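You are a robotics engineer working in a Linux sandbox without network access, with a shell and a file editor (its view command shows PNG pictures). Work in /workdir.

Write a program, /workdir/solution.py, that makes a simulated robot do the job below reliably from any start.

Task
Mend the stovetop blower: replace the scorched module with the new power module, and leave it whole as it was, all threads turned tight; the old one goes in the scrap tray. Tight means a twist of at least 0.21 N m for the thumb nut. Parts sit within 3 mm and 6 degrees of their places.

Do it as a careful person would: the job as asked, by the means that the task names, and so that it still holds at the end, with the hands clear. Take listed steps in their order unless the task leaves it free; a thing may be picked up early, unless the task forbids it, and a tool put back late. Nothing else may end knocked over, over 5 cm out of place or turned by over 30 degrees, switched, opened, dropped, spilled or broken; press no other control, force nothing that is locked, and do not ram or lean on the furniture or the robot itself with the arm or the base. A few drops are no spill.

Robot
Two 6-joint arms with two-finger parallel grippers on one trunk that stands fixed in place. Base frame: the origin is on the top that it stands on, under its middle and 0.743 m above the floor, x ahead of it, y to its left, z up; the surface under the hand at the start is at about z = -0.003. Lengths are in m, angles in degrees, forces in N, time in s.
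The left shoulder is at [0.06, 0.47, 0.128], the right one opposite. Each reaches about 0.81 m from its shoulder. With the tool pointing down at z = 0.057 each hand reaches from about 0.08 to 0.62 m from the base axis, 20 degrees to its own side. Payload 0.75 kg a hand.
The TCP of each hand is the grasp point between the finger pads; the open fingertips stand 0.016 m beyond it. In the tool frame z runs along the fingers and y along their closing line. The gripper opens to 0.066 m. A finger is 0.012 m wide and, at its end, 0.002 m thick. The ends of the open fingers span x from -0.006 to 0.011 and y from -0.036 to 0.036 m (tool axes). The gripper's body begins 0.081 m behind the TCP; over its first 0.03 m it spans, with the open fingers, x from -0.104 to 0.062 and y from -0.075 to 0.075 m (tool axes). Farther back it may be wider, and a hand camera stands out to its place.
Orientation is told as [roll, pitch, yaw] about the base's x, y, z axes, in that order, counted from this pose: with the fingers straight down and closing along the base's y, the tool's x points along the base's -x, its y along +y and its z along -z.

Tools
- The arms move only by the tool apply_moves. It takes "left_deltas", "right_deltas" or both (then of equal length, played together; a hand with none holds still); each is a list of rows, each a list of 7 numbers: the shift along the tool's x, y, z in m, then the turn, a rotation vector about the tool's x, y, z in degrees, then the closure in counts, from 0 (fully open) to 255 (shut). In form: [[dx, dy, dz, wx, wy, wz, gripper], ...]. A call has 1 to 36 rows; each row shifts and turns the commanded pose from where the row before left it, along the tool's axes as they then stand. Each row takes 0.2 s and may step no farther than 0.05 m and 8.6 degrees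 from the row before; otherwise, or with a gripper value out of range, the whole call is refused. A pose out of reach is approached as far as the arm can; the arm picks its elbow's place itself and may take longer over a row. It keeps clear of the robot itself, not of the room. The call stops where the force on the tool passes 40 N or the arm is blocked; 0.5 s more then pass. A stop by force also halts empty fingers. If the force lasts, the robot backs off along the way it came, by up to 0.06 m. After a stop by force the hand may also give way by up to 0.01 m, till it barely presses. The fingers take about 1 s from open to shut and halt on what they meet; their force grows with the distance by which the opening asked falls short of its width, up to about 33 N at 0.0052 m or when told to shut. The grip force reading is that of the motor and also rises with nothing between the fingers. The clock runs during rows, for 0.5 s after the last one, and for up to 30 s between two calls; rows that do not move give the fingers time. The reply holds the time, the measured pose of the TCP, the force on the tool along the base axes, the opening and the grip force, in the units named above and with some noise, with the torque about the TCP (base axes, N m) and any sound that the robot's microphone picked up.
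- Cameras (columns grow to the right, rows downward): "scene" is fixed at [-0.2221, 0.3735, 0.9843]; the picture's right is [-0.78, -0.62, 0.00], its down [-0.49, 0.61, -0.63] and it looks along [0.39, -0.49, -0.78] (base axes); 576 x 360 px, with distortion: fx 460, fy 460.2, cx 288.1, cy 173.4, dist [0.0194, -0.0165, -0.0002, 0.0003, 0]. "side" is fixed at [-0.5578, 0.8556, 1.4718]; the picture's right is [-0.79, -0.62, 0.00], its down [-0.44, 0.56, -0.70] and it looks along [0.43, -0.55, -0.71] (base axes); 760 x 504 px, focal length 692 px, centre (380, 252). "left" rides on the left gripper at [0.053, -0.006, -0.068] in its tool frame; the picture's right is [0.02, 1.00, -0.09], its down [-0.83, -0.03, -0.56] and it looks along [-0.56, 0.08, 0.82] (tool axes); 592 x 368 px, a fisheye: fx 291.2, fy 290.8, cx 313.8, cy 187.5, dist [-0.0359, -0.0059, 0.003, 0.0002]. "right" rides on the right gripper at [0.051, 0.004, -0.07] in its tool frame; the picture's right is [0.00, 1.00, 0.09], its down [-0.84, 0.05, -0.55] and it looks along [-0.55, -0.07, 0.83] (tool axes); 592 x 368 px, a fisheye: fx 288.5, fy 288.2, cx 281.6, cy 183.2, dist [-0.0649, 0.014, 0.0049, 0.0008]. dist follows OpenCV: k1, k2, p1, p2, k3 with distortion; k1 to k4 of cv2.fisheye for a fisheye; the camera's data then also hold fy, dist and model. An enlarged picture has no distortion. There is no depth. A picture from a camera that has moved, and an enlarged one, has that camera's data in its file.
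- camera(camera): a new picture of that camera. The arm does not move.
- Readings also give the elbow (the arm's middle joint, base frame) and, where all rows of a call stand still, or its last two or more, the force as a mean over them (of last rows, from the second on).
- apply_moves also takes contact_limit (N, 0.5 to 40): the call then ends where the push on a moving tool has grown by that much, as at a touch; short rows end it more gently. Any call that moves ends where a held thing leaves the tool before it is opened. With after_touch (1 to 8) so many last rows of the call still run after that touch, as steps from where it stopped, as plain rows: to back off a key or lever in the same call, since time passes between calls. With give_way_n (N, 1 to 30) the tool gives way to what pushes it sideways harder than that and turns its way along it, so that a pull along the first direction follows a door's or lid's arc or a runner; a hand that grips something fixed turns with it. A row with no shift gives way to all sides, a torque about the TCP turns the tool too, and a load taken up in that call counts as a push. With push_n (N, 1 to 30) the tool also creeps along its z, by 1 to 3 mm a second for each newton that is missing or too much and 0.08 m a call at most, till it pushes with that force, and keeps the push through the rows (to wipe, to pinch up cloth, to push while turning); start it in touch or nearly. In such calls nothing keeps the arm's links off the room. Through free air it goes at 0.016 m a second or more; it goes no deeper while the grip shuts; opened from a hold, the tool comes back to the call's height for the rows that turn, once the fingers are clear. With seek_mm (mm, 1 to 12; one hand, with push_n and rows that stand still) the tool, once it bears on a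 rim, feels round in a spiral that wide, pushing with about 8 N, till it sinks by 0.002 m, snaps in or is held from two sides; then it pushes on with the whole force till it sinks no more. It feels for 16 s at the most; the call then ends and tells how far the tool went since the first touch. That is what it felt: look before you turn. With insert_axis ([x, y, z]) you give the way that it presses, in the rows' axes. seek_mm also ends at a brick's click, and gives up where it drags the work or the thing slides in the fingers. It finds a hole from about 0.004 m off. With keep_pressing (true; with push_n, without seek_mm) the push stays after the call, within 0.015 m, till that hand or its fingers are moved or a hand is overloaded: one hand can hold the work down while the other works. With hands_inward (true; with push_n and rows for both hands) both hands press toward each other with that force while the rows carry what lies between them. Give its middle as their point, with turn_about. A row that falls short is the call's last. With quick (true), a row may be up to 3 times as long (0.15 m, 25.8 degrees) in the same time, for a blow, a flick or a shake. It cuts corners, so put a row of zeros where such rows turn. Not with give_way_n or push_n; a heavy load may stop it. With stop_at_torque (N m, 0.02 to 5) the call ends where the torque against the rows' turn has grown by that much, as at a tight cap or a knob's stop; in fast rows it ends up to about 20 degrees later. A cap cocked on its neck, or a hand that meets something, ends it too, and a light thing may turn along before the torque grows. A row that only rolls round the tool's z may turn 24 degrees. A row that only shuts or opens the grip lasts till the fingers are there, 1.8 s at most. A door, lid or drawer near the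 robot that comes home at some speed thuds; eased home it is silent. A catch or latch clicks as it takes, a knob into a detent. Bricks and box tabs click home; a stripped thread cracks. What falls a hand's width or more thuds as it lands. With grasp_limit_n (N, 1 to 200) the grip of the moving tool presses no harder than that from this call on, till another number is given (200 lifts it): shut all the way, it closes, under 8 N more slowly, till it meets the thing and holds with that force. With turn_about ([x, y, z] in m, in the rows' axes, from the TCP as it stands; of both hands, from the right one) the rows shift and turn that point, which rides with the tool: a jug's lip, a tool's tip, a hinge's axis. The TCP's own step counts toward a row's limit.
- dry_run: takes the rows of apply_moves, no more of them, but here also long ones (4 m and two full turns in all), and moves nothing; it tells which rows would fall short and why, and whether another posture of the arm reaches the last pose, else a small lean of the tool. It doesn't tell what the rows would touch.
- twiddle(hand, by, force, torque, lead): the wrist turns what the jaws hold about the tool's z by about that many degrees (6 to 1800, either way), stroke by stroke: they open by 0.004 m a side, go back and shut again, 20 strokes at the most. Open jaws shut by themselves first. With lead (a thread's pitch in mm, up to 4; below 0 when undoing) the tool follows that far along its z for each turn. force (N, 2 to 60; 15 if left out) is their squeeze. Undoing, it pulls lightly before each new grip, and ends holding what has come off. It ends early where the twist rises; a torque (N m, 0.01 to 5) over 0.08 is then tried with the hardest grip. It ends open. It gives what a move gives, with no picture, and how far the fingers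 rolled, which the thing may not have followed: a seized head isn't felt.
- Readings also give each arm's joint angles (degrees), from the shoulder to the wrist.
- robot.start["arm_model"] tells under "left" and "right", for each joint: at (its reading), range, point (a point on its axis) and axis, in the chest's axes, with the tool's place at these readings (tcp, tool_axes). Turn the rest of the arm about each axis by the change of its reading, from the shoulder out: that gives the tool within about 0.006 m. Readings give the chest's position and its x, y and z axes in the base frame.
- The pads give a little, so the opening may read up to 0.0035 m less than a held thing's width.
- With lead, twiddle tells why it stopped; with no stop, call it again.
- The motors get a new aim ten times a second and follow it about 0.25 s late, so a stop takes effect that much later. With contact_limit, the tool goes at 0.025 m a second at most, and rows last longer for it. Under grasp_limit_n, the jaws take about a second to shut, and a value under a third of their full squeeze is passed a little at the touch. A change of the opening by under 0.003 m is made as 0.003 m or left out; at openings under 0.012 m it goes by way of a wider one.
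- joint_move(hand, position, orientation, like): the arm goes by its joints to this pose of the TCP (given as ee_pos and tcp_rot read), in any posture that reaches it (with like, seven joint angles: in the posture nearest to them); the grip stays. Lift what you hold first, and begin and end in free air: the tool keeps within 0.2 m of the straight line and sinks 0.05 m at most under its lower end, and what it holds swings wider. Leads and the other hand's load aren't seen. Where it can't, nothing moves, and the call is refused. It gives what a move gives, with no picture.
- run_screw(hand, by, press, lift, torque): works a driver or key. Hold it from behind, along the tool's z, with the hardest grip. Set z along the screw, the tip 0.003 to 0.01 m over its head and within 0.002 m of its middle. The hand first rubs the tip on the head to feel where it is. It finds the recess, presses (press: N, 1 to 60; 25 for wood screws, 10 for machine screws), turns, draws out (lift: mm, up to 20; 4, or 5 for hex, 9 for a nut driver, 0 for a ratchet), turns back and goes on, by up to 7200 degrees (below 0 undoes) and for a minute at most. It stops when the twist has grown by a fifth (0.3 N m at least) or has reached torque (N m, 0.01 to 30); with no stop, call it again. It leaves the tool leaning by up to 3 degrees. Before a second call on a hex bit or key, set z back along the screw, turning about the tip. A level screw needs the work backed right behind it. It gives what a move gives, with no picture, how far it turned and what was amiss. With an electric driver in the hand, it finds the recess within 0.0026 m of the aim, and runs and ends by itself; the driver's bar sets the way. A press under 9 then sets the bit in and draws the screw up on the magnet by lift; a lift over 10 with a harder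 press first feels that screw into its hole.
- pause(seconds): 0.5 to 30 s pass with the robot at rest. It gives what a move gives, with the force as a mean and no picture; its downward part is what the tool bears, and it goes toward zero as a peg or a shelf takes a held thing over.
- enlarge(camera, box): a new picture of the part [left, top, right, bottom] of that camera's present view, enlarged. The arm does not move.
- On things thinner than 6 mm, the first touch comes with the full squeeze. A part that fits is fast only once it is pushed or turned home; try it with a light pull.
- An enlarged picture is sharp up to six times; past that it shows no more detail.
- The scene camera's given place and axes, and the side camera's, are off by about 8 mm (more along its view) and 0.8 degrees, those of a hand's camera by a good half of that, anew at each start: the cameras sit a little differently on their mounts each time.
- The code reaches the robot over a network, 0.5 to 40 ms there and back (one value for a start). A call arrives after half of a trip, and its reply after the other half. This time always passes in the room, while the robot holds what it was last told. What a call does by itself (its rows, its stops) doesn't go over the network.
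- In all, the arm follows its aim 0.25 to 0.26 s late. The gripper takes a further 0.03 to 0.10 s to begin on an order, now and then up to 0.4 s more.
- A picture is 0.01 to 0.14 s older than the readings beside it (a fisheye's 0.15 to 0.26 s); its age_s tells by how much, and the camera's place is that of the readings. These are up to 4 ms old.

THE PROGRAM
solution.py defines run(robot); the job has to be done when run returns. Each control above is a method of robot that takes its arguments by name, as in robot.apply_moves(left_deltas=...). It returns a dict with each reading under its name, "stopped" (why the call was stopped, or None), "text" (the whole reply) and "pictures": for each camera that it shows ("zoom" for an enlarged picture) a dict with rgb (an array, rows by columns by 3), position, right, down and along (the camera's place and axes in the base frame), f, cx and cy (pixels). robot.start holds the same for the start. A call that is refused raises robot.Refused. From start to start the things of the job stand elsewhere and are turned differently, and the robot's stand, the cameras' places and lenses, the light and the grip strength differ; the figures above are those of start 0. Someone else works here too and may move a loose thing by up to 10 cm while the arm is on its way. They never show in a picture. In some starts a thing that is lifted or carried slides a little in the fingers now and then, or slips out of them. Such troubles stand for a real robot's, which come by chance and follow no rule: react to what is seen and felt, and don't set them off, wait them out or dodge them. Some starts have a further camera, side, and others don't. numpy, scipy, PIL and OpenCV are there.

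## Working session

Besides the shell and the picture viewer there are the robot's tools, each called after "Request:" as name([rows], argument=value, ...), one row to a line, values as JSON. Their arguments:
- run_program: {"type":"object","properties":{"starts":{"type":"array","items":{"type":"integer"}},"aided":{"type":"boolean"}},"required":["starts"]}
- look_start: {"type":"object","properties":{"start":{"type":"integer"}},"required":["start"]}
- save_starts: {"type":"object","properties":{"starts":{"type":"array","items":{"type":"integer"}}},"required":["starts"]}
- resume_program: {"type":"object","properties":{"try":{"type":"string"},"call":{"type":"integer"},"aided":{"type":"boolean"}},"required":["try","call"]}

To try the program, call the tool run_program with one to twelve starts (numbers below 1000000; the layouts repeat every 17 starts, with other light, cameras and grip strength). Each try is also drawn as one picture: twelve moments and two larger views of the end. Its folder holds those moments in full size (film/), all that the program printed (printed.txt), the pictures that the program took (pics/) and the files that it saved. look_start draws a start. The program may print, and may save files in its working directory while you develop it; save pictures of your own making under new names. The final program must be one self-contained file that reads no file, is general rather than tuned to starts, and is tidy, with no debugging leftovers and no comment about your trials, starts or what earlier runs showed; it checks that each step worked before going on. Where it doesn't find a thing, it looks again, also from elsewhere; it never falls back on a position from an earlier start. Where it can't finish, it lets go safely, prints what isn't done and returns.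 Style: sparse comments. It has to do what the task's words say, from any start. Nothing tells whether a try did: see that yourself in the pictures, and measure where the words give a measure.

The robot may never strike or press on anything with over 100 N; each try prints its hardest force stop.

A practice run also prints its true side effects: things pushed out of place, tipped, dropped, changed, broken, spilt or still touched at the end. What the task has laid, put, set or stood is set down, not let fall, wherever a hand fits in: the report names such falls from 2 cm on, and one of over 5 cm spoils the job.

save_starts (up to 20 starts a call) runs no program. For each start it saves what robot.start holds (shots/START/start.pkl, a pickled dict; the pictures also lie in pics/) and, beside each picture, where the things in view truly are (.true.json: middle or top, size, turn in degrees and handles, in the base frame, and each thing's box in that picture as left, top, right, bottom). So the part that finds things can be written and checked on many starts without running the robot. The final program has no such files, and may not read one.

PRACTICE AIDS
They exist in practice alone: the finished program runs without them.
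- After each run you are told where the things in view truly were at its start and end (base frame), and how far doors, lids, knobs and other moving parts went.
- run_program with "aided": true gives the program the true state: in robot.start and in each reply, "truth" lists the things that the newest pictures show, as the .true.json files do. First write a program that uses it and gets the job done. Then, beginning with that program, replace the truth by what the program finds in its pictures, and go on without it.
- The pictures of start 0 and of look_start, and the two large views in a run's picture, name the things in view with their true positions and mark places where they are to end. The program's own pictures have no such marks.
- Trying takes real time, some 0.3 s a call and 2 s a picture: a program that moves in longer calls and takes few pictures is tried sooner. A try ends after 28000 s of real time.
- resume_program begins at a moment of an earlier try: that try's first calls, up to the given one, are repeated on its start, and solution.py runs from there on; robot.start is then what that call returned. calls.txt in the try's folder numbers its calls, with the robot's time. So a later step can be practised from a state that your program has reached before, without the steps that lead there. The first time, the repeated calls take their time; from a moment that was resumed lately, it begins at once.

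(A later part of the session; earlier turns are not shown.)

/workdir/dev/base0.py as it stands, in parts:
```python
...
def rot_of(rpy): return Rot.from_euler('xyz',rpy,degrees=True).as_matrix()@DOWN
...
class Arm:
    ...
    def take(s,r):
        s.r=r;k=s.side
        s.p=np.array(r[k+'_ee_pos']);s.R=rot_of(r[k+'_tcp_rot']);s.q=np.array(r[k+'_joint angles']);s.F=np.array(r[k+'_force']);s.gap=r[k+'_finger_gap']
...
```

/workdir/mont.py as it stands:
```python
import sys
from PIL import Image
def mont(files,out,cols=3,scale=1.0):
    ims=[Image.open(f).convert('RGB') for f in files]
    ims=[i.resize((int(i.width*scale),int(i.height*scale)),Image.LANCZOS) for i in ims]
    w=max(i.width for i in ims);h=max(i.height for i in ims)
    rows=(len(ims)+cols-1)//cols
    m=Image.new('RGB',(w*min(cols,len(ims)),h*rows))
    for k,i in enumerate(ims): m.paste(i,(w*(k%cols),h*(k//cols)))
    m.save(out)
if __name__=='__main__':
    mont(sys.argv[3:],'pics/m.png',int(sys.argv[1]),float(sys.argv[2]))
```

View /workdir/pics/m.png

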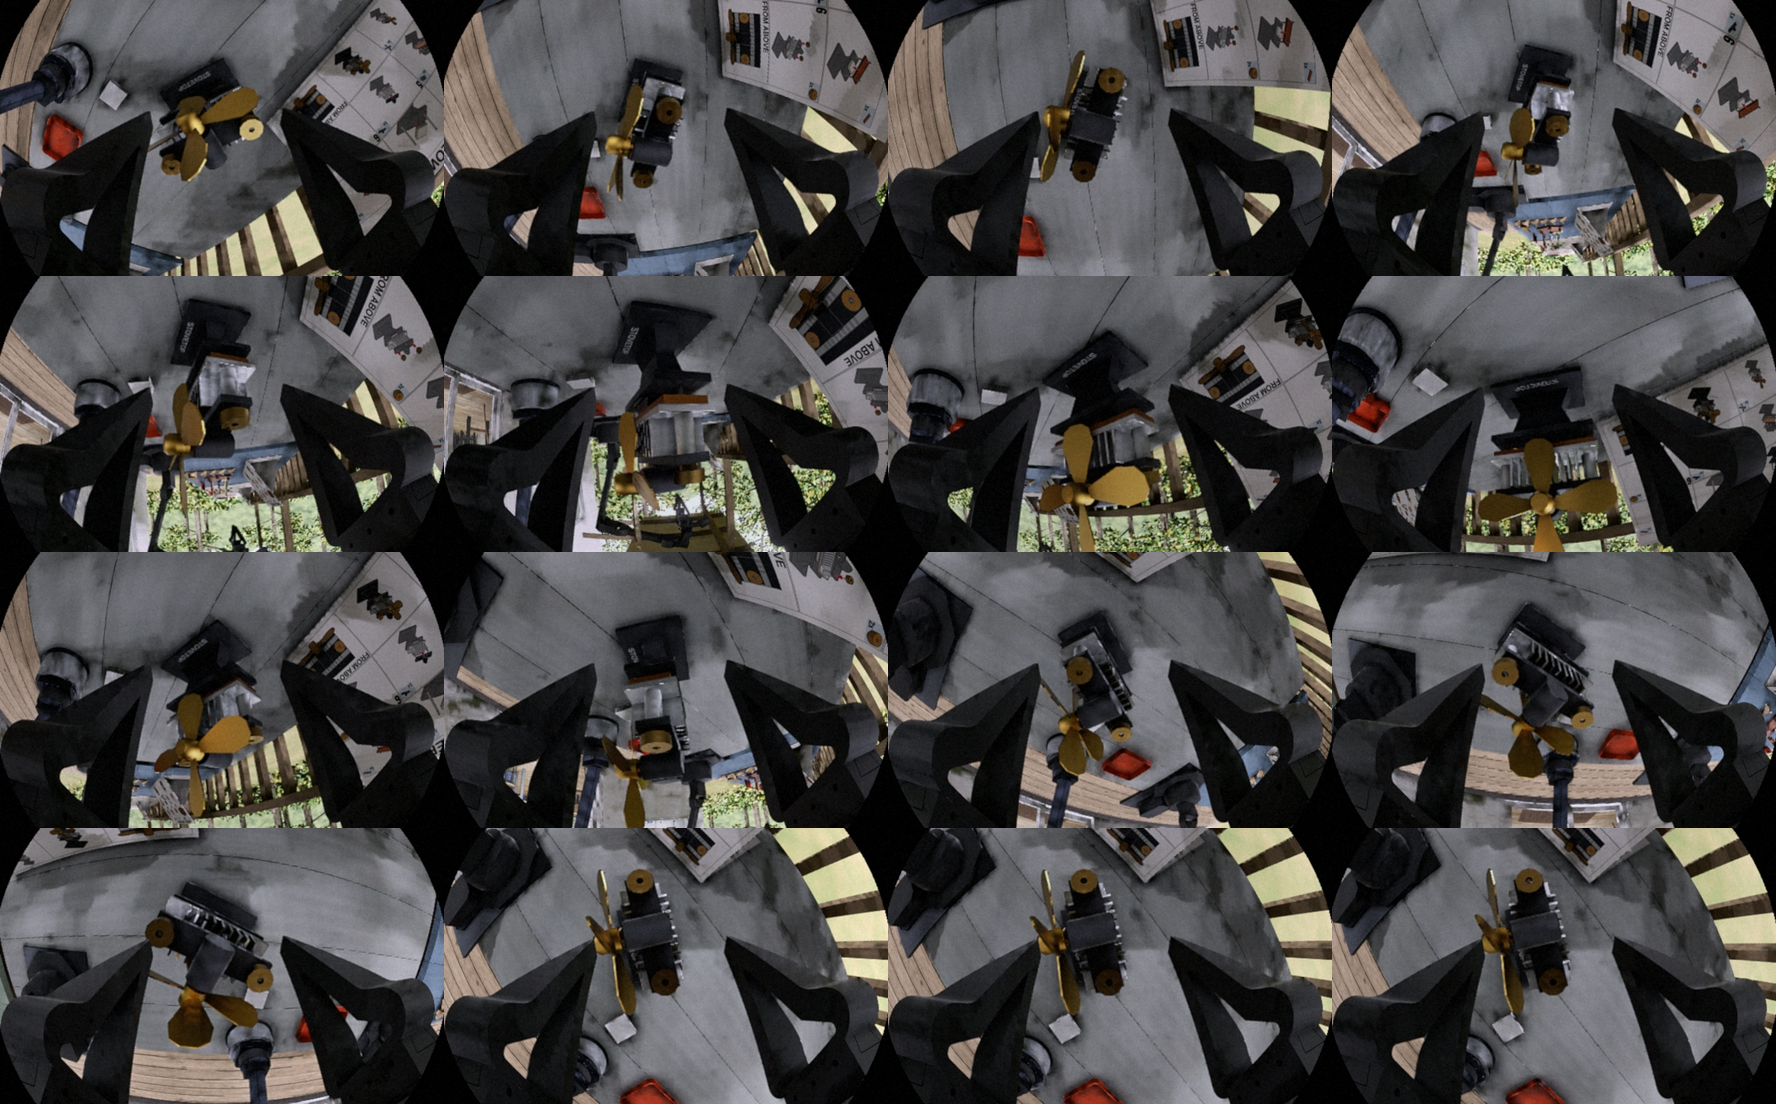

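```bash
cd /workdir; python3 -c "
import pickle
L=pickle.load(open('runs/005_start3/log.pkl','rb'))
print(L[-4]['r']['text'][-700:]); print(L[-4]['r']['text'][:300])
P=pickle.load(open('runs/005_start3/pics.pkl','rb'))
from PIL import Image
import numpy as np
ims=[P[2*i+1]['pic']['rgb'][::-1,::-1] for i in (3,5,6,8,10,13)]
print(ims[0].shape)
m=np.vstack([np.hstack(ims[:3]),np.hstack(ims[3:])])
Image.fromarray((255*(m/255.)**0.7).astype('uint8')).save('pics/m.png')
"
```

```text
nt angles: [75.5, 27.3, 0.0, 46.3, -26.3, 125.4, -56.7]
left_elbow: [0.1079, 0.2859, 0.3671]
left hand out of reach, approached as far as the arm can: row 1 (row 1: joint 5 at its end (1 is at the shoulder); short by 0.004 m and 8.0 degrees)
right_ee_pos: [0.3005, -0.4699, 0.3255]
right_tcp_rot: [-0.1, 0.5, 0.3]
right_force: [-0.2, -1.5, -1.6]
right_moment: [0.04, -0.26, 0.08]
right_finger_gap: 0.0659
right_gripper_force: 0.0
right_joint angles: [0.1, -19.3, 0.0, 90.9, -0.1, 108.8, -0.3]
right_elbow: [0.0169, -0.4701, 0.4311]
left joints allow a turn about the tool's z of: [110.0, -230.0]
chest position: [0.0001, 0.0002, 0.1281]
chest axes: [[1.0, 0.0, 0.0], [0.0, 1.0, 0.0], [0.0, 0.0, 1.0]]
clock: 39.5
left_ee_pos: [0.2324, 0.0929, 0.2794]
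left_tcp_rot: [0.6, 30.1, -120.2]
left_force: [-3.7, 15.8, -8.4]
left_moment: [-0.3, -0.04, -0.16]
left_finger_gap: 0.0659
left_gripper_force: 0.1
left_joint angles: [75.5, 27.3, 0.0, 46.3, -26.3, 125.4, -56.7]
left_elbow: [0.1079, 0.2859, 0.3671]
le
(592, 592, 3)
```

View /workdir/pics/m.png

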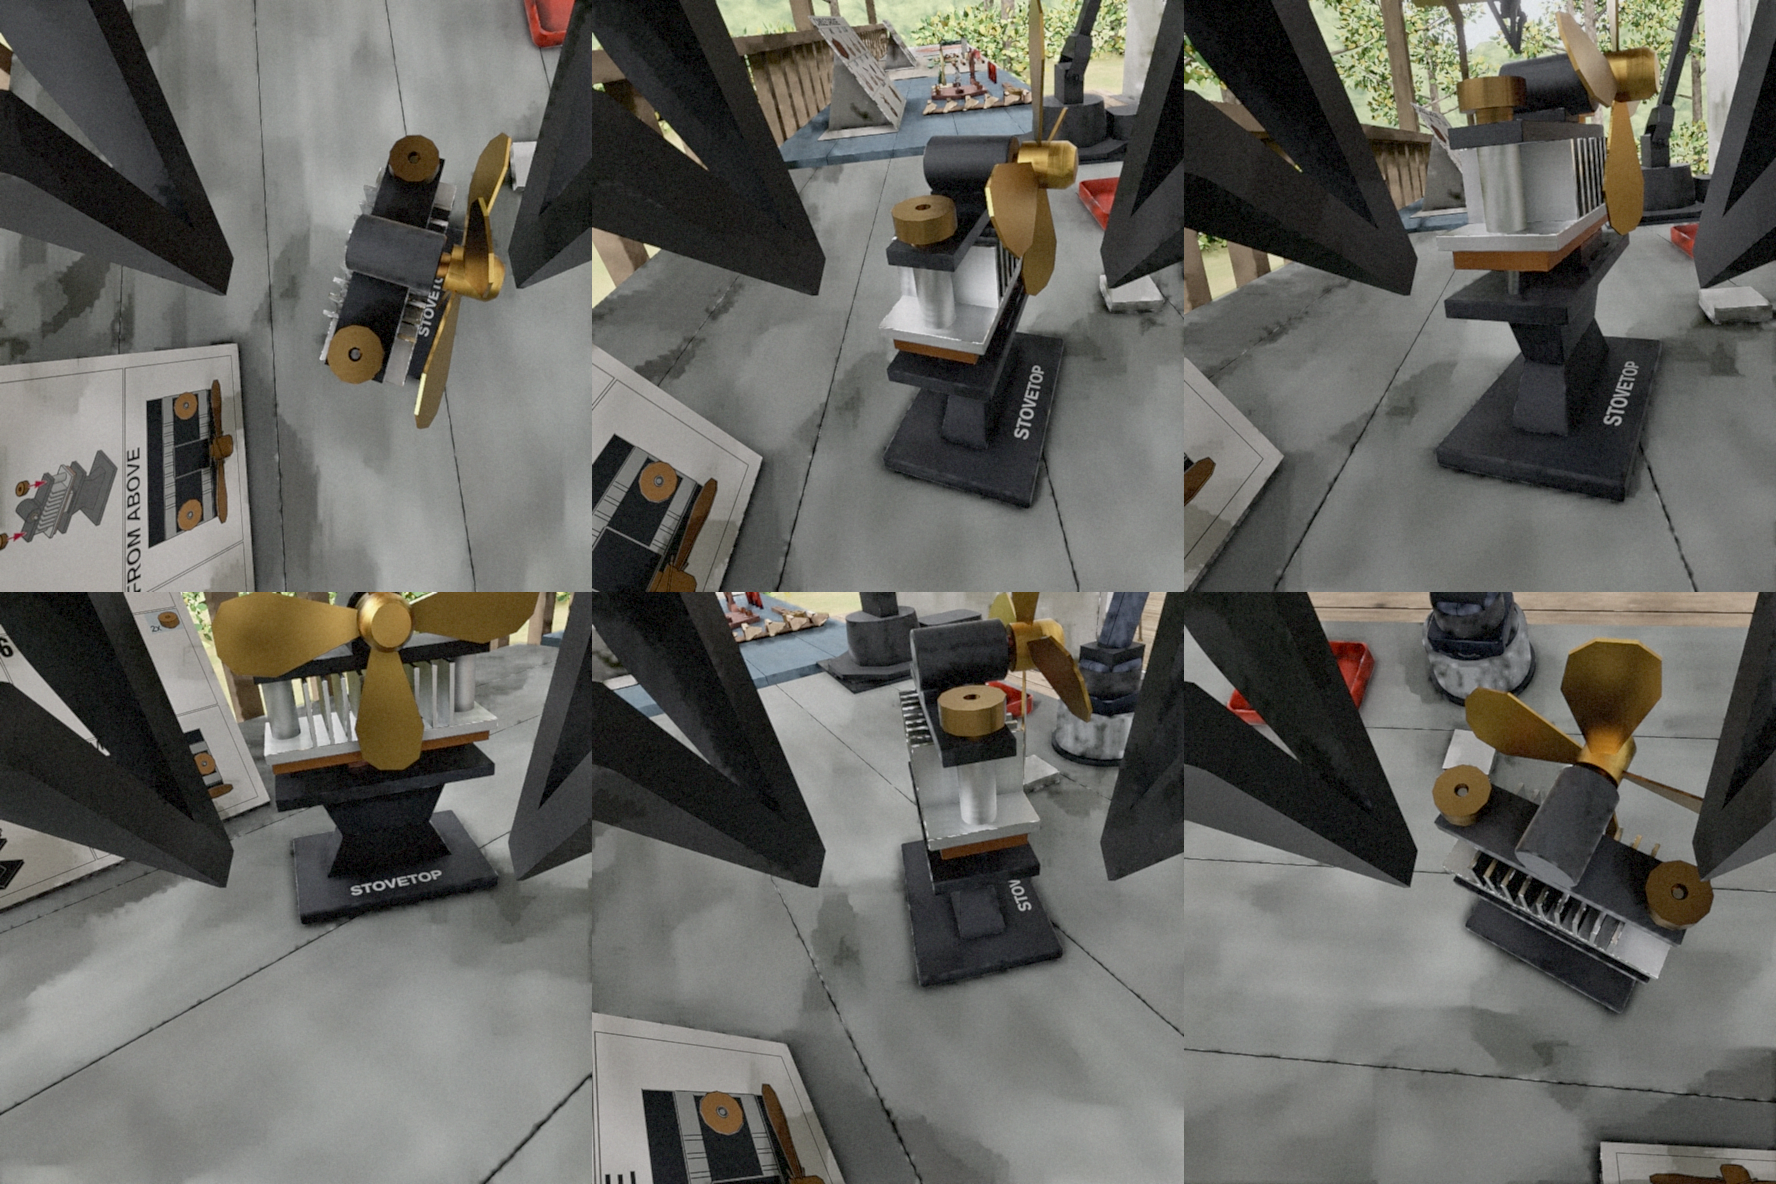

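```bash
cd /workdir; cat > dev/geo.py <<'E'
import numpy as np, cv2, pickle
from scipy.spatial.transform import Rotation as Rot
from PIL import Image
np.set_printoptions(suppress=True,linewidth=200)
def mat(w): return Rot.from_rotvec(w).as_matrix()
def rv(R): return Rot.from_matrix(R).as_rotvec()
def rz(d): return mat([0,0,np.radians(d)])
def camR(p):
    u,_,v=np.linalg.svd(np.column_stack([p['right'],p['down'],p['along']]));return u@v
def proj_c(p,c):
    if p.get('model')=='fisheye':
        r=np.hypot(c[...,0],c[...,1])+1e-12;t=np.arctan2(r,c[...,2]);k=p['dist']
        g=t*(1+k[0]*t**2+k[1]*t**4+k[2]*t**6+k[3]*t**8)/r
        x,y=c[...,0]*g,c[...,1]*g
    else:
        x,y=c[...,0]/c[...,2],c[...,1]/c[...,2]
        if 'dist' in p:
            k=p['dist'];r2=x*x+y*y;g=1+k[0]*r2+k[1]*r2*r2+k[4]*r2**3
            x,y=x*g+2*k[2]*x*y+k[3]*(r2+2*x*x),y*g+k[2]*(r2+2*y*y)+2*k[3]*x*y
    return np.stack([p['cx']+p['f']*x,p['cy']+p.get('fy',p['f'])*y],-1)
def ray_c(p,uv):
    uv=np.asarray(uv,float)
    x=(uv[...,0]-p['cx'])/p['f'];y=(uv[...,1]-p['cy'])/p.get('fy',p['f'])
    if p.get('model')=='fisheye':
        r=np.hypot(x,y)+1e-12;t=r.copy();k=p['dist']
        for _ in range(12): t=r/(1+k[0]*t**2+k[1]*t**4+k[2]*t**6+k[3]*t**8)
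        return np.stack([np.sin(t)*x/r,np.sin(t)*y/r,np.cos(t)],-1)
    d=np.stack([x,y,np.ones_like(x)],-1);return d/np.linalg.norm(d,axis=-1,keepdims=True)
def proj(p,X,pos=None,R=None):
    return proj_c(p,(np.asarray(X)-(p['position'] if pos is None else pos))@(camR(p) if R is None else R))
def box(x0,x1,y0,y1,z0,z1):
    r=[(x0,y0),(x1,y0),(x1,y1),(x0,y1)];E=[]
    for i in range(4):
        a,b=r[i],r[(i+1)%4]
        E+=[((*a,z0),(*b,z0)),((*a,z1),(*b,z1)),((*a,z0),(*a,z1))]
    return E
def ring(x,y,z,r,n=24):
    t=np.linspace(0,2*np.pi,n+1);P=[(x+r*np.cos(a),y+r*np.sin(a),z) for a in t];return list(zip(P[:-1],P[1:]))
def draw(im,p,E,col,pos=None,R=None,k=1):
    for a,b in E:
        u=(proj(p,np.linspace(a,b,6),pos,R)+0.5)*k-0.5
        if np.abs(u).max()<1e4: cv2.polylines(im,[(u*16).round().astype(np.int32)],False,col,1,cv2.LINE_AA,4)
def gam(a,g=0.7): return (255*(a/255.)**g).astype('uint8')
def tile(ims,cols,out='pics/m.png'):
    h=max(i.shape[0] for i in ims);w=max(i.shape[1] for i in ims);rows=(len(ims)+cols-1)//cols
    m=np.zeros((h*rows,w*min(cols,len(ims)),3),'uint8')
    for k,i in enumerate(ims): m[h*(k//cols):h*(k//cols)+i.shape[0],w*(k%cols):w*(k%cols)+i.shape[1]]=i if i.ndim==3 else i[...,None]
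    Image.fromarray(m).save(out)
E
cat > dev/sfm.py <<'E'
from geo import *
import sys
from scipy.optimize import least_squares
from scipy.sparse import lil_matrix
P=pickle.load(open('runs/005_start3/pics.pkl','rb'))[:30]
s=1.072;c=np.array([0.2478,0.1173,-0.006]);Rb=rz(-110)
E=np.array(box(-55,55,-42,42,0,9)+box(-60,60,-20,20,90,98)+box(-62,62,-25,25,98,104)+ring(50,0,158,13)+ring(-50,0,158,13))*1e-3*s@Rb.T+c
ims=[]
for i in (0,2,3,5,6,8,10,13,14):
    p=P[2*i+1]['pic'];im=gam(p['rgb']).copy();draw(im,p,E,(0,255,0));ims.append(im[::-1,::-1][:450])
tile(ims,3)
E
python3 dev/sfm.py
```

```text
(no output)
```

View /workdir/pics/m.png

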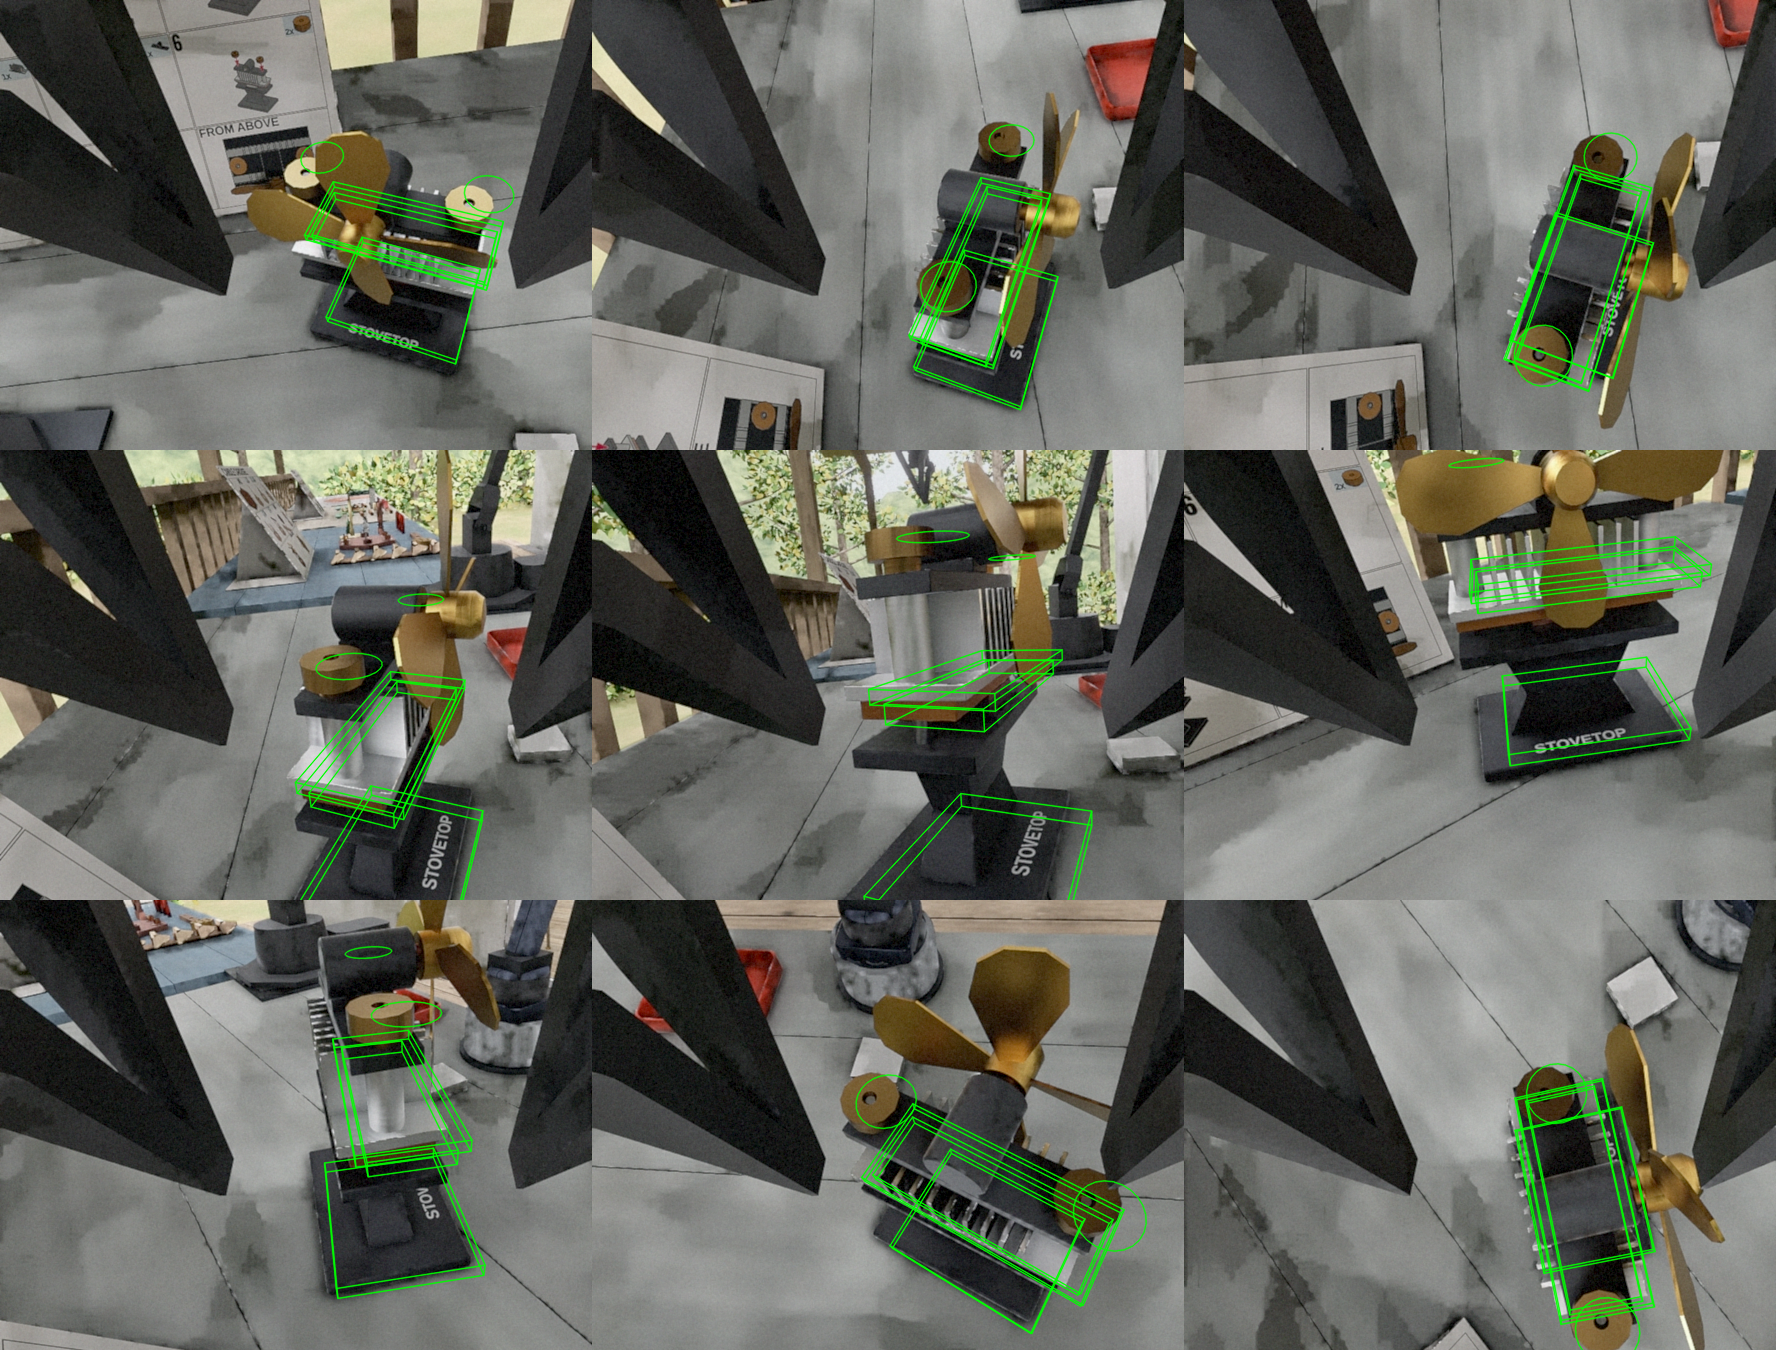

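```bash
cd /workdir; cat > dev/kin.py <<'E'
UPPER=np.array([0.05955,0,0.3]);FORE=0.3;HAND=0.1997
SIGN={'left':np.array([-1,1,1,-1,1,-1.]),'right':np.ones(6)}
SH={'left':np.array([0.06,0.47,0.1281]),'right':np.array([0.06,-0.47,0.1281])}
LO=np.radians([-175,-104,2,-175,-105,-175]);HI=np.radians([175,70,178,175,126,175])
def Rz(a): c,s=np.cos(a),np.sin(a);return np.array([[c,-s,0],[s,c,0],[0,0,1.]])
def Ry(a): c,s=np.cos(a),np.sin(a);return np.array([[c,0,s],[0,1.,0],[-s,0,c]])
def fk(side,q):
    A=Rz(q[0])@Ry(q[1]);B=A@Ry(q[2]);R=B@Rz(q[3])@Ry(q[4])@Rz(q[5])
    return SH[side]+A@UPPER+B[:,2]*FORE+R[:,2]*HAND,R
def ik(side,p,R):
    w=p-R[:,2]*HAND-SH[side];r=np.hypot(w[0],w[1]);a=np.linalg.norm(UPPER);off=np.arctan2(UPPER[0],UPPER[2])
    c=(w@w-a*a-FORE**2)/(2*a*FORE)
    if abs(c)>1: return None
    e=np.arccos(c);q0=np.arctan2(w[1],w[0]);q1=np.arctan2(r,w[2])-np.arctan2(FORE*np.sin(e),a+FORE*c)-off;q2=e+off
    M=(Rz(q0)@Ry(q1+q2)).T@R
    return np.array([q0,q1,q2,np.arctan2(M[1,2],M[0,2]),np.arccos(np.clip(M[2,2],-1,1)),np.arctan2(M[2,1],-M[2,0])])
def ok(q,m=0.05): return q is not None and (q>LO+m).all() and (q<HI-m).all() and q[2]>0.4 and q[4]>0.2
E
cat dev/base0.py dev/kin.py > solution.py; cat >> solution.py <<'E'
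def run(robot):
    np.set_printoptions(suppress=True,linewidth=200)
    side='right'
    a=Arm(robot,side)
    P=[]
    rng=np.random.default_rng(0)
    x=np.array([0.28,-0.35,0.28,0,0,30]);lo=np.array([0.12,-0.35,0.10,-25,-35,-60]);hi=np.array([0.33,-0.05,0.3,25,30,200])
    while len(P)<130:
        y=x+rng.normal(size=6)*[0.04,0.05,0.04,8,10,25]
        if (y<lo).any() or (y>hi).any(): continue
        R=rot_of(y[3:]);q=ik(side,y[:3],R)
        if not ok(q,0.15) or abs(q[5]-np.radians(a.q[6]))>2: continue
        x=y
        rows=a.rows(x[:3],R)+a.rows(x[:3],R,n=3)
        r=robot.apply_moves(**{side+'_deltas':rows});a.take(r)
        if 'short' in r['text'] or r['stopped']: print(r['text'][150:500],r['stopped']);a.cp=a.p.copy();a.cR=a.R.copy()
        z=robot.enlarge(camera=side,box=[110,30,480,280])
        P.append(dict(pic=dict(z['pictures']['zoom']),p=a.p,R=a.R,q=a.q,cp=a.cp.copy(),cR=a.cR.copy(),r={k:v for k,v in r.items() if k!='pictures'}))
    print({k:v for k,v in P[-1]['pic'].items() if k!='rgb'},P[-1]['pic']['rgb'].shape)
    pickle.dump(P,open('pics.pkl','wb'))
E
```

```text
(no output)
```

Request:
run_program(starts=[3], aided=true)

```text
start 3: the program ran to its end; ended at 249 s after 260 calls; force stops 0; side effects: none; picture: runs/006_start3/film.png
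truly, at the start (base frame, m): blower foot middle [0.248, 0.117, 0.078], turned -110.0 degrees; power module middle [0.112, 0.013, 0.0], turned 177.0 degrees; copper plate middle [0.248, 0.117, 0.095], turned -110.0 degrees; heat sink middle [0.248, 0.117, 0.119], turned -110.0 degrees; motor bracket middle [0.235, 0.122, 0.161], turned -110.0 degrees; propeller middle [0.205, 0.133, 0.167], turned -110.0 degrees; thumb nut middle [0.266, 0.168, 0.157], turned 0.0 degrees; thumb nut middle [0.229, 0.067, 0.156], turned -110.0 degrees; scorched module middle [0.248, 0.117, 0.084], turned -110.0 degrees; scrap top [0.051, -0.173, -0.002], turned -88.0 degrees; leaflet middle [0.466, 0.385, 0.132], turned -84.0 degrees
truly, at the end (base frame, m): blower foot middle [0.248, 0.117, 0.078], turned -110.0 degrees; power module middle [0.112, 0.013, 0.0], turned 177.0 degrees; copper plate middle [0.248, 0.117, 0.095], turned -110.0 degrees; heat sink middle [0.248, 0.117, 0.119], turned -110.0 degrees; motor bracket middle [0.235, 0.122, 0.161], turned -110.0 degrees; propeller middle [0.205, 0.133, 0.167], turned -110.0 degrees; thumb nut middle [0.266, 0.168, 0.157], turned 0.0 degrees; thumb nut middle [0.229, 0.067, 0.156], turned -110.0 degrees; scorched module middle [0.248, 0.117, 0.084], turned -110.0 degrees; scrap top [0.051, -0.173, -0.002], turned -88.0 degrees; leaflet middle [0.466, 0.385, 0.132], turned -84.0 degrees; scrap tray middle [0.051, -0.173, 0.006], turned -88.0 degrees
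{'position': array([ 0.21  , -0.2604,  0.3004]), 'right': array([-0.1492,  0.9654, -0.2138]), 'down': array([0.9646, 0.1897, 0.1832]), 'along': array([ 0.2174, -0.1789, -0.9595]), 'f': 323.8, 'cx': 300.9, 'cy': 348.2, 'age_s': 0.226} (592, 592, 3)
```

```bash
cd /workdir; python3 mont.py 4 0.6 $(ls runs/006*/pics/*zoom.png | awk 'NR%16==1' | head -8)
```

```text
(no output)
```

View /workdir/pics/m.png

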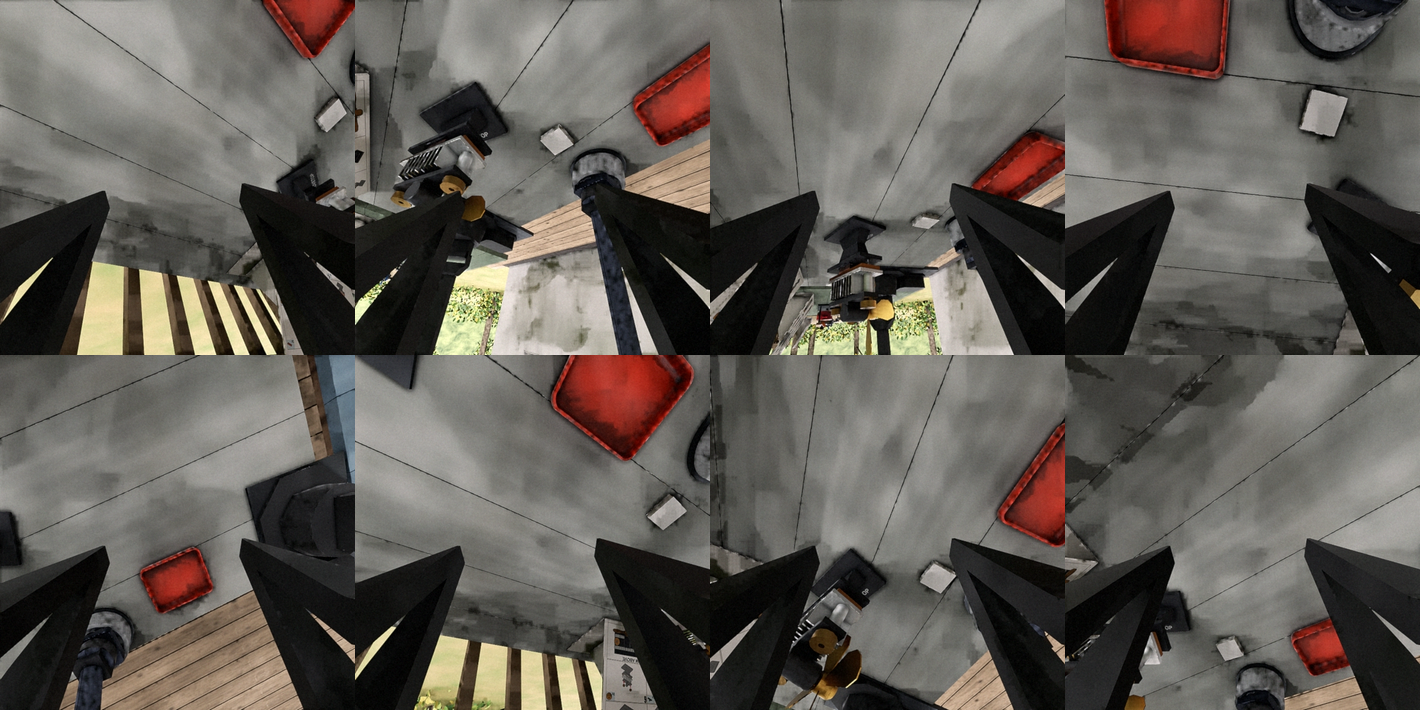

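```bash
cd /workdir; cat > dev/sfm.py <<'E'
from geo import *
import sys,time
import scipy.sparse as sp
from scipy.sparse.linalg import spsolve
run=sys.argv[1];Z=float(sys.argv[2])
P=pickle.load(open(run+'/pics.pkl','rb'))
N=len(P)
G=np.array([cv2.cvtColor(p['pic']['rgb'],cv2.COLOR_RGB2GRAY) for p in P])
fing=cv2.dilate((np.percentile(G,80,axis=0)<48).astype('uint8'),np.ones((11,11)))>0
pos=np.array([p['pic']['position'] for p in P]);Rs=np.array([camR(p['pic']) for p in P]);pos0=pos.copy();R0=Rs.copy()
res=0.001
xs=np.arange(-0.04,0.56,res);ys=np.arange(-0.52,0.4,res)
X=np.stack([*np.meshgrid(xs,ys),np.full((len(ys),len(xs)),Z)],-1).astype('f4')
def rect(i):
    p=P[i]['pic'];c=(X-pos[i].astype('f4'))@Rs[i].astype('f4');uv=proj_c(p,c).astype('f4')
    rgb=cv2.GaussianBlur(p['rgb'],(0,0),1).astype('f4')
    bad=fing|((rgb.max(2)-rgb.min(2))>0.3*rgb.max(2))|(rgb.max(2)<30)
    g=np.log(cv2.GaussianBlur(G[i].astype('f4'),(0,0),0.7)+10)
    im=cv2.remap(g,uv[...,0],uv[...,1],cv2.INTER_LINEAR)
    m=cv2.remap((~bad).astype('uint8'),uv[...,0],uv[...,1],cv2.INTER_NEAREST)>0
    m&=(c[...,2]>0)&(np.linalg.norm(c,axis=-1)<2.2*(pos[i][2]-Z))
    for cc,r,h in (((0.248,0.117),0.1,0.25),((0,0),0.07,0.3),((0.112,0.013),0.036,0.013),((0.06,-0.47),0.13,0.2)):
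        for z in np.linspace(0,min(h,(pos[i][2]-Z)*0.8),8):
            k=(pos[i][2]-Z)/(pos[i][2]-Z-z);q=pos[i][:2]+(np.array(cc)-pos[i][:2])*k
            mm=m.astype('uint8');cv2.circle(mm,(int((q[0]-xs[0])/res),int((q[1]-ys[0])/res)),int(r*k/res),0,-1);m=mm>0
    m=cv2.erode(m.astype('uint8'),np.ones((7,7)))
    w=m.astype('f4');hp=im-cv2.GaussianBlur(im*w,(0,0),10)/(cv2.GaussianBlur(w,(0,0),10)+1e-6)
    return np.clip(128+300*hp*w,0,255).astype('uint8'),m
def topix(i,xy): return ray_c(P[i]['pic'],proj(P[i]['pic'],np.c_[xs[0]+xy[:,0]*res,ys[0]+xy[:,1]*res,np.full(len(xy),Z)],pos[i],Rs[i]))
def hit(i,d):
    D=np.einsum('nij,nj->ni',Rs[i],d);t=(Z-pos[i][:,2])/D[:,2];V=D*t[:,None]
    A=np.zeros((len(d),2,3));A[:,0,0]=A[:,1,1]=1;A[:,:,2]=-D[:,:2]/D[:,2:]
    K=np.stack([np.cross(e,V) for e in np.eye(3)],-1)
    return (pos[i]+V)[:,:2],np.concatenate([A,A@K],2)
def ba(M,sc):
    global pos,Rs
    I,J,di,dj,W=[np.concatenate([m[k] for m in M]) for k in range(5)]
    for it in range(10):
        a,Ja=hit(I,di);b,Jb=hit(J,dj);r=np.einsum('nij,nj->ni',W,a-b);Ja=W@Ja;Jb=-W@Jb
        e=np.linalg.norm(r,axis=1);w=1/np.sqrt(1+(e/max(sc,np.median(e)))**2)/0.0005
        n=len(I);rows=np.repeat(np.arange(2*n),12);cols=np.concatenate([I[:,None]*6+np.arange(6),J[:,None]*6+np.arange(6)],1).repeat(2,0).ravel()
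        A=sp.csr_matrix(((np.concatenate([Ja,Jb],2)*w[:,None,None]).ravel(),(rows,cols)),shape=(2*n,6*N))
        pw=np.tile([1/0.01]*3+[1/0.06]*3,N);pr=np.c_[pos-pos0,rv(Rs@R0.transpose(0,2,1))].ravel()
        H=(A.T@A).toarray()+np.diag(pw**2);g=A.T@(r*w[:,None]).ravel()+pw**2*pr
        u=np.tile([0,0,1,0,0,0],N)/N/1e-5;H+=np.outer(u,u);g+=u*(u@pr)
        d=-np.linalg.solve(H,g).reshape(N,6);pos=pos+d[:,:3];Rs=mat(d[:,3:])@Rs
    print('pairs',len(M),'pts',n,'med',np.median(e)*1000,flush=True)
    return np.linalg.inv(H)
ims=[rect(i) for i in range(N)]
sift=cv2.SIFT_create(1200,contrastThreshold=0.008);F=[]
for im,m in ims:
    k=sift.detect(im,cv2.erode(m,np.ones((9,9))))
    for a in k:a.angle=0
    k=list({(a.pt,a.size):a for a in k}.values())
    k,d=sift.compute(im,k);F.append((np.array([a.pt for a in k],'f4'),d))
M=[]
for i in range(N):
    for j in range(i):
        if len(F[i][0])<10 or len(F[j][0])<10 or (ims[i][1][::8,::8]&ims[j][1][::8,::8]).sum()<200: continue
        m=[a for a,b in cv2.BFMatcher().knnMatch(F[i][1],F[j][1],2) if a.distance<0.8*b.distance]
        a=F[i][0][[x.queryIdx for x in m]];b=F[j][0][[x.trainIdx for x in m]]
        k=np.linalg.norm(a-b,axis=1)<50;a=a[k];b=b[k]
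        if len(a)<8: continue
        H,k=cv2.estimateAffine2D(a,b,ransacReprojThreshold=3)
        if H is None or k.sum()<7: continue
        k=k.ravel()>0;n=k.sum();M.append((np.full(n,i),np.full(n,j),topix(i,a[k]),topix(j,b[k]),np.tile(np.eye(2),(n,1,1))))
ba(M,0.001)
for rnd in range(3):
    ims=[rect(i) for i in range(N)];M=[];er=[cv2.erode(m,np.ones((31,31))) for _,m in ims]
    for i in range(N):
        g=cv2.GaussianBlur(ims[i][0].astype('f4'),(0,0),1.5);gy,gx=np.gradient(g);T=[cv2.blur(v,(25,25)) for v in (gx*gx,gx*gy,gy*gy)]
        ov=np.array([(er[i][::8,::8]&er[j][::8,::8]).sum()*(j!=i) for j in range(N)])
        for j in np.argsort(-ov*np.random.rand(N))[:10]:
            yy,xx=np.nonzero((er[i]&er[j])[::14,::14]);a=np.c_[xx,yy].astype('f4')*14
            if len(a)<10: continue
            b,st,err=cv2.calcOpticalFlowPyrLK(cv2.GaussianBlur(ims[i][0],(0,0),1.2),cv2.GaussianBlur(ims[j][0],(0,0),1.2),a,None,winSize=(25,25),maxLevel=1)
            S=np.stack([T[0],T[1],T[1],T[2]],-1)[yy*14,xx*14].reshape(-1,2,2);l,v=np.linalg.eigh(S);l=np.maximum(l-0.3,0);w=np.sqrt(l/(l+3))
            W=w[:,:,None]*v.transpose(0,2,1);k=(st.ravel()>0)&(np.linalg.norm(a-b,axis=1)<8);n=k.sum()
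            if n>5:M.append((np.full(n,i),np.full(n,j),topix(i,a[k]),topix(j,b[k]),W[k]))
    C=ba(M,0.0002)
pickle.dump((pos,Rs,C,[{k:v for k,v in p.items() if k!='pic'} for p in P],pos0,R0),open(run+'/sfm.pkl','wb'))
ims=[rect(i) for i in range(N)]
mos=sum(a*m.astype('f4') for a,m in ims)/(sum(m.astype('f4') for a,m in ims)+1e-6)
tile([mos.astype('uint8'),ims[0][0],ims[48][0]],3)
E
time python3 dev/sfm.py runs/006_start3 -0.006
```

```text
pairs 5793 pts 71633 med 1.8392562799815277
pairs 1296 pts 332667 med 0.5751010015195883
pairs 1294 pts 333637 med 0.5716127613126247
pairs 1293 pts 334549 med 0.5786083919164191
real	2m11.242s
user	2m56.160s
sys	0m5.948s
```

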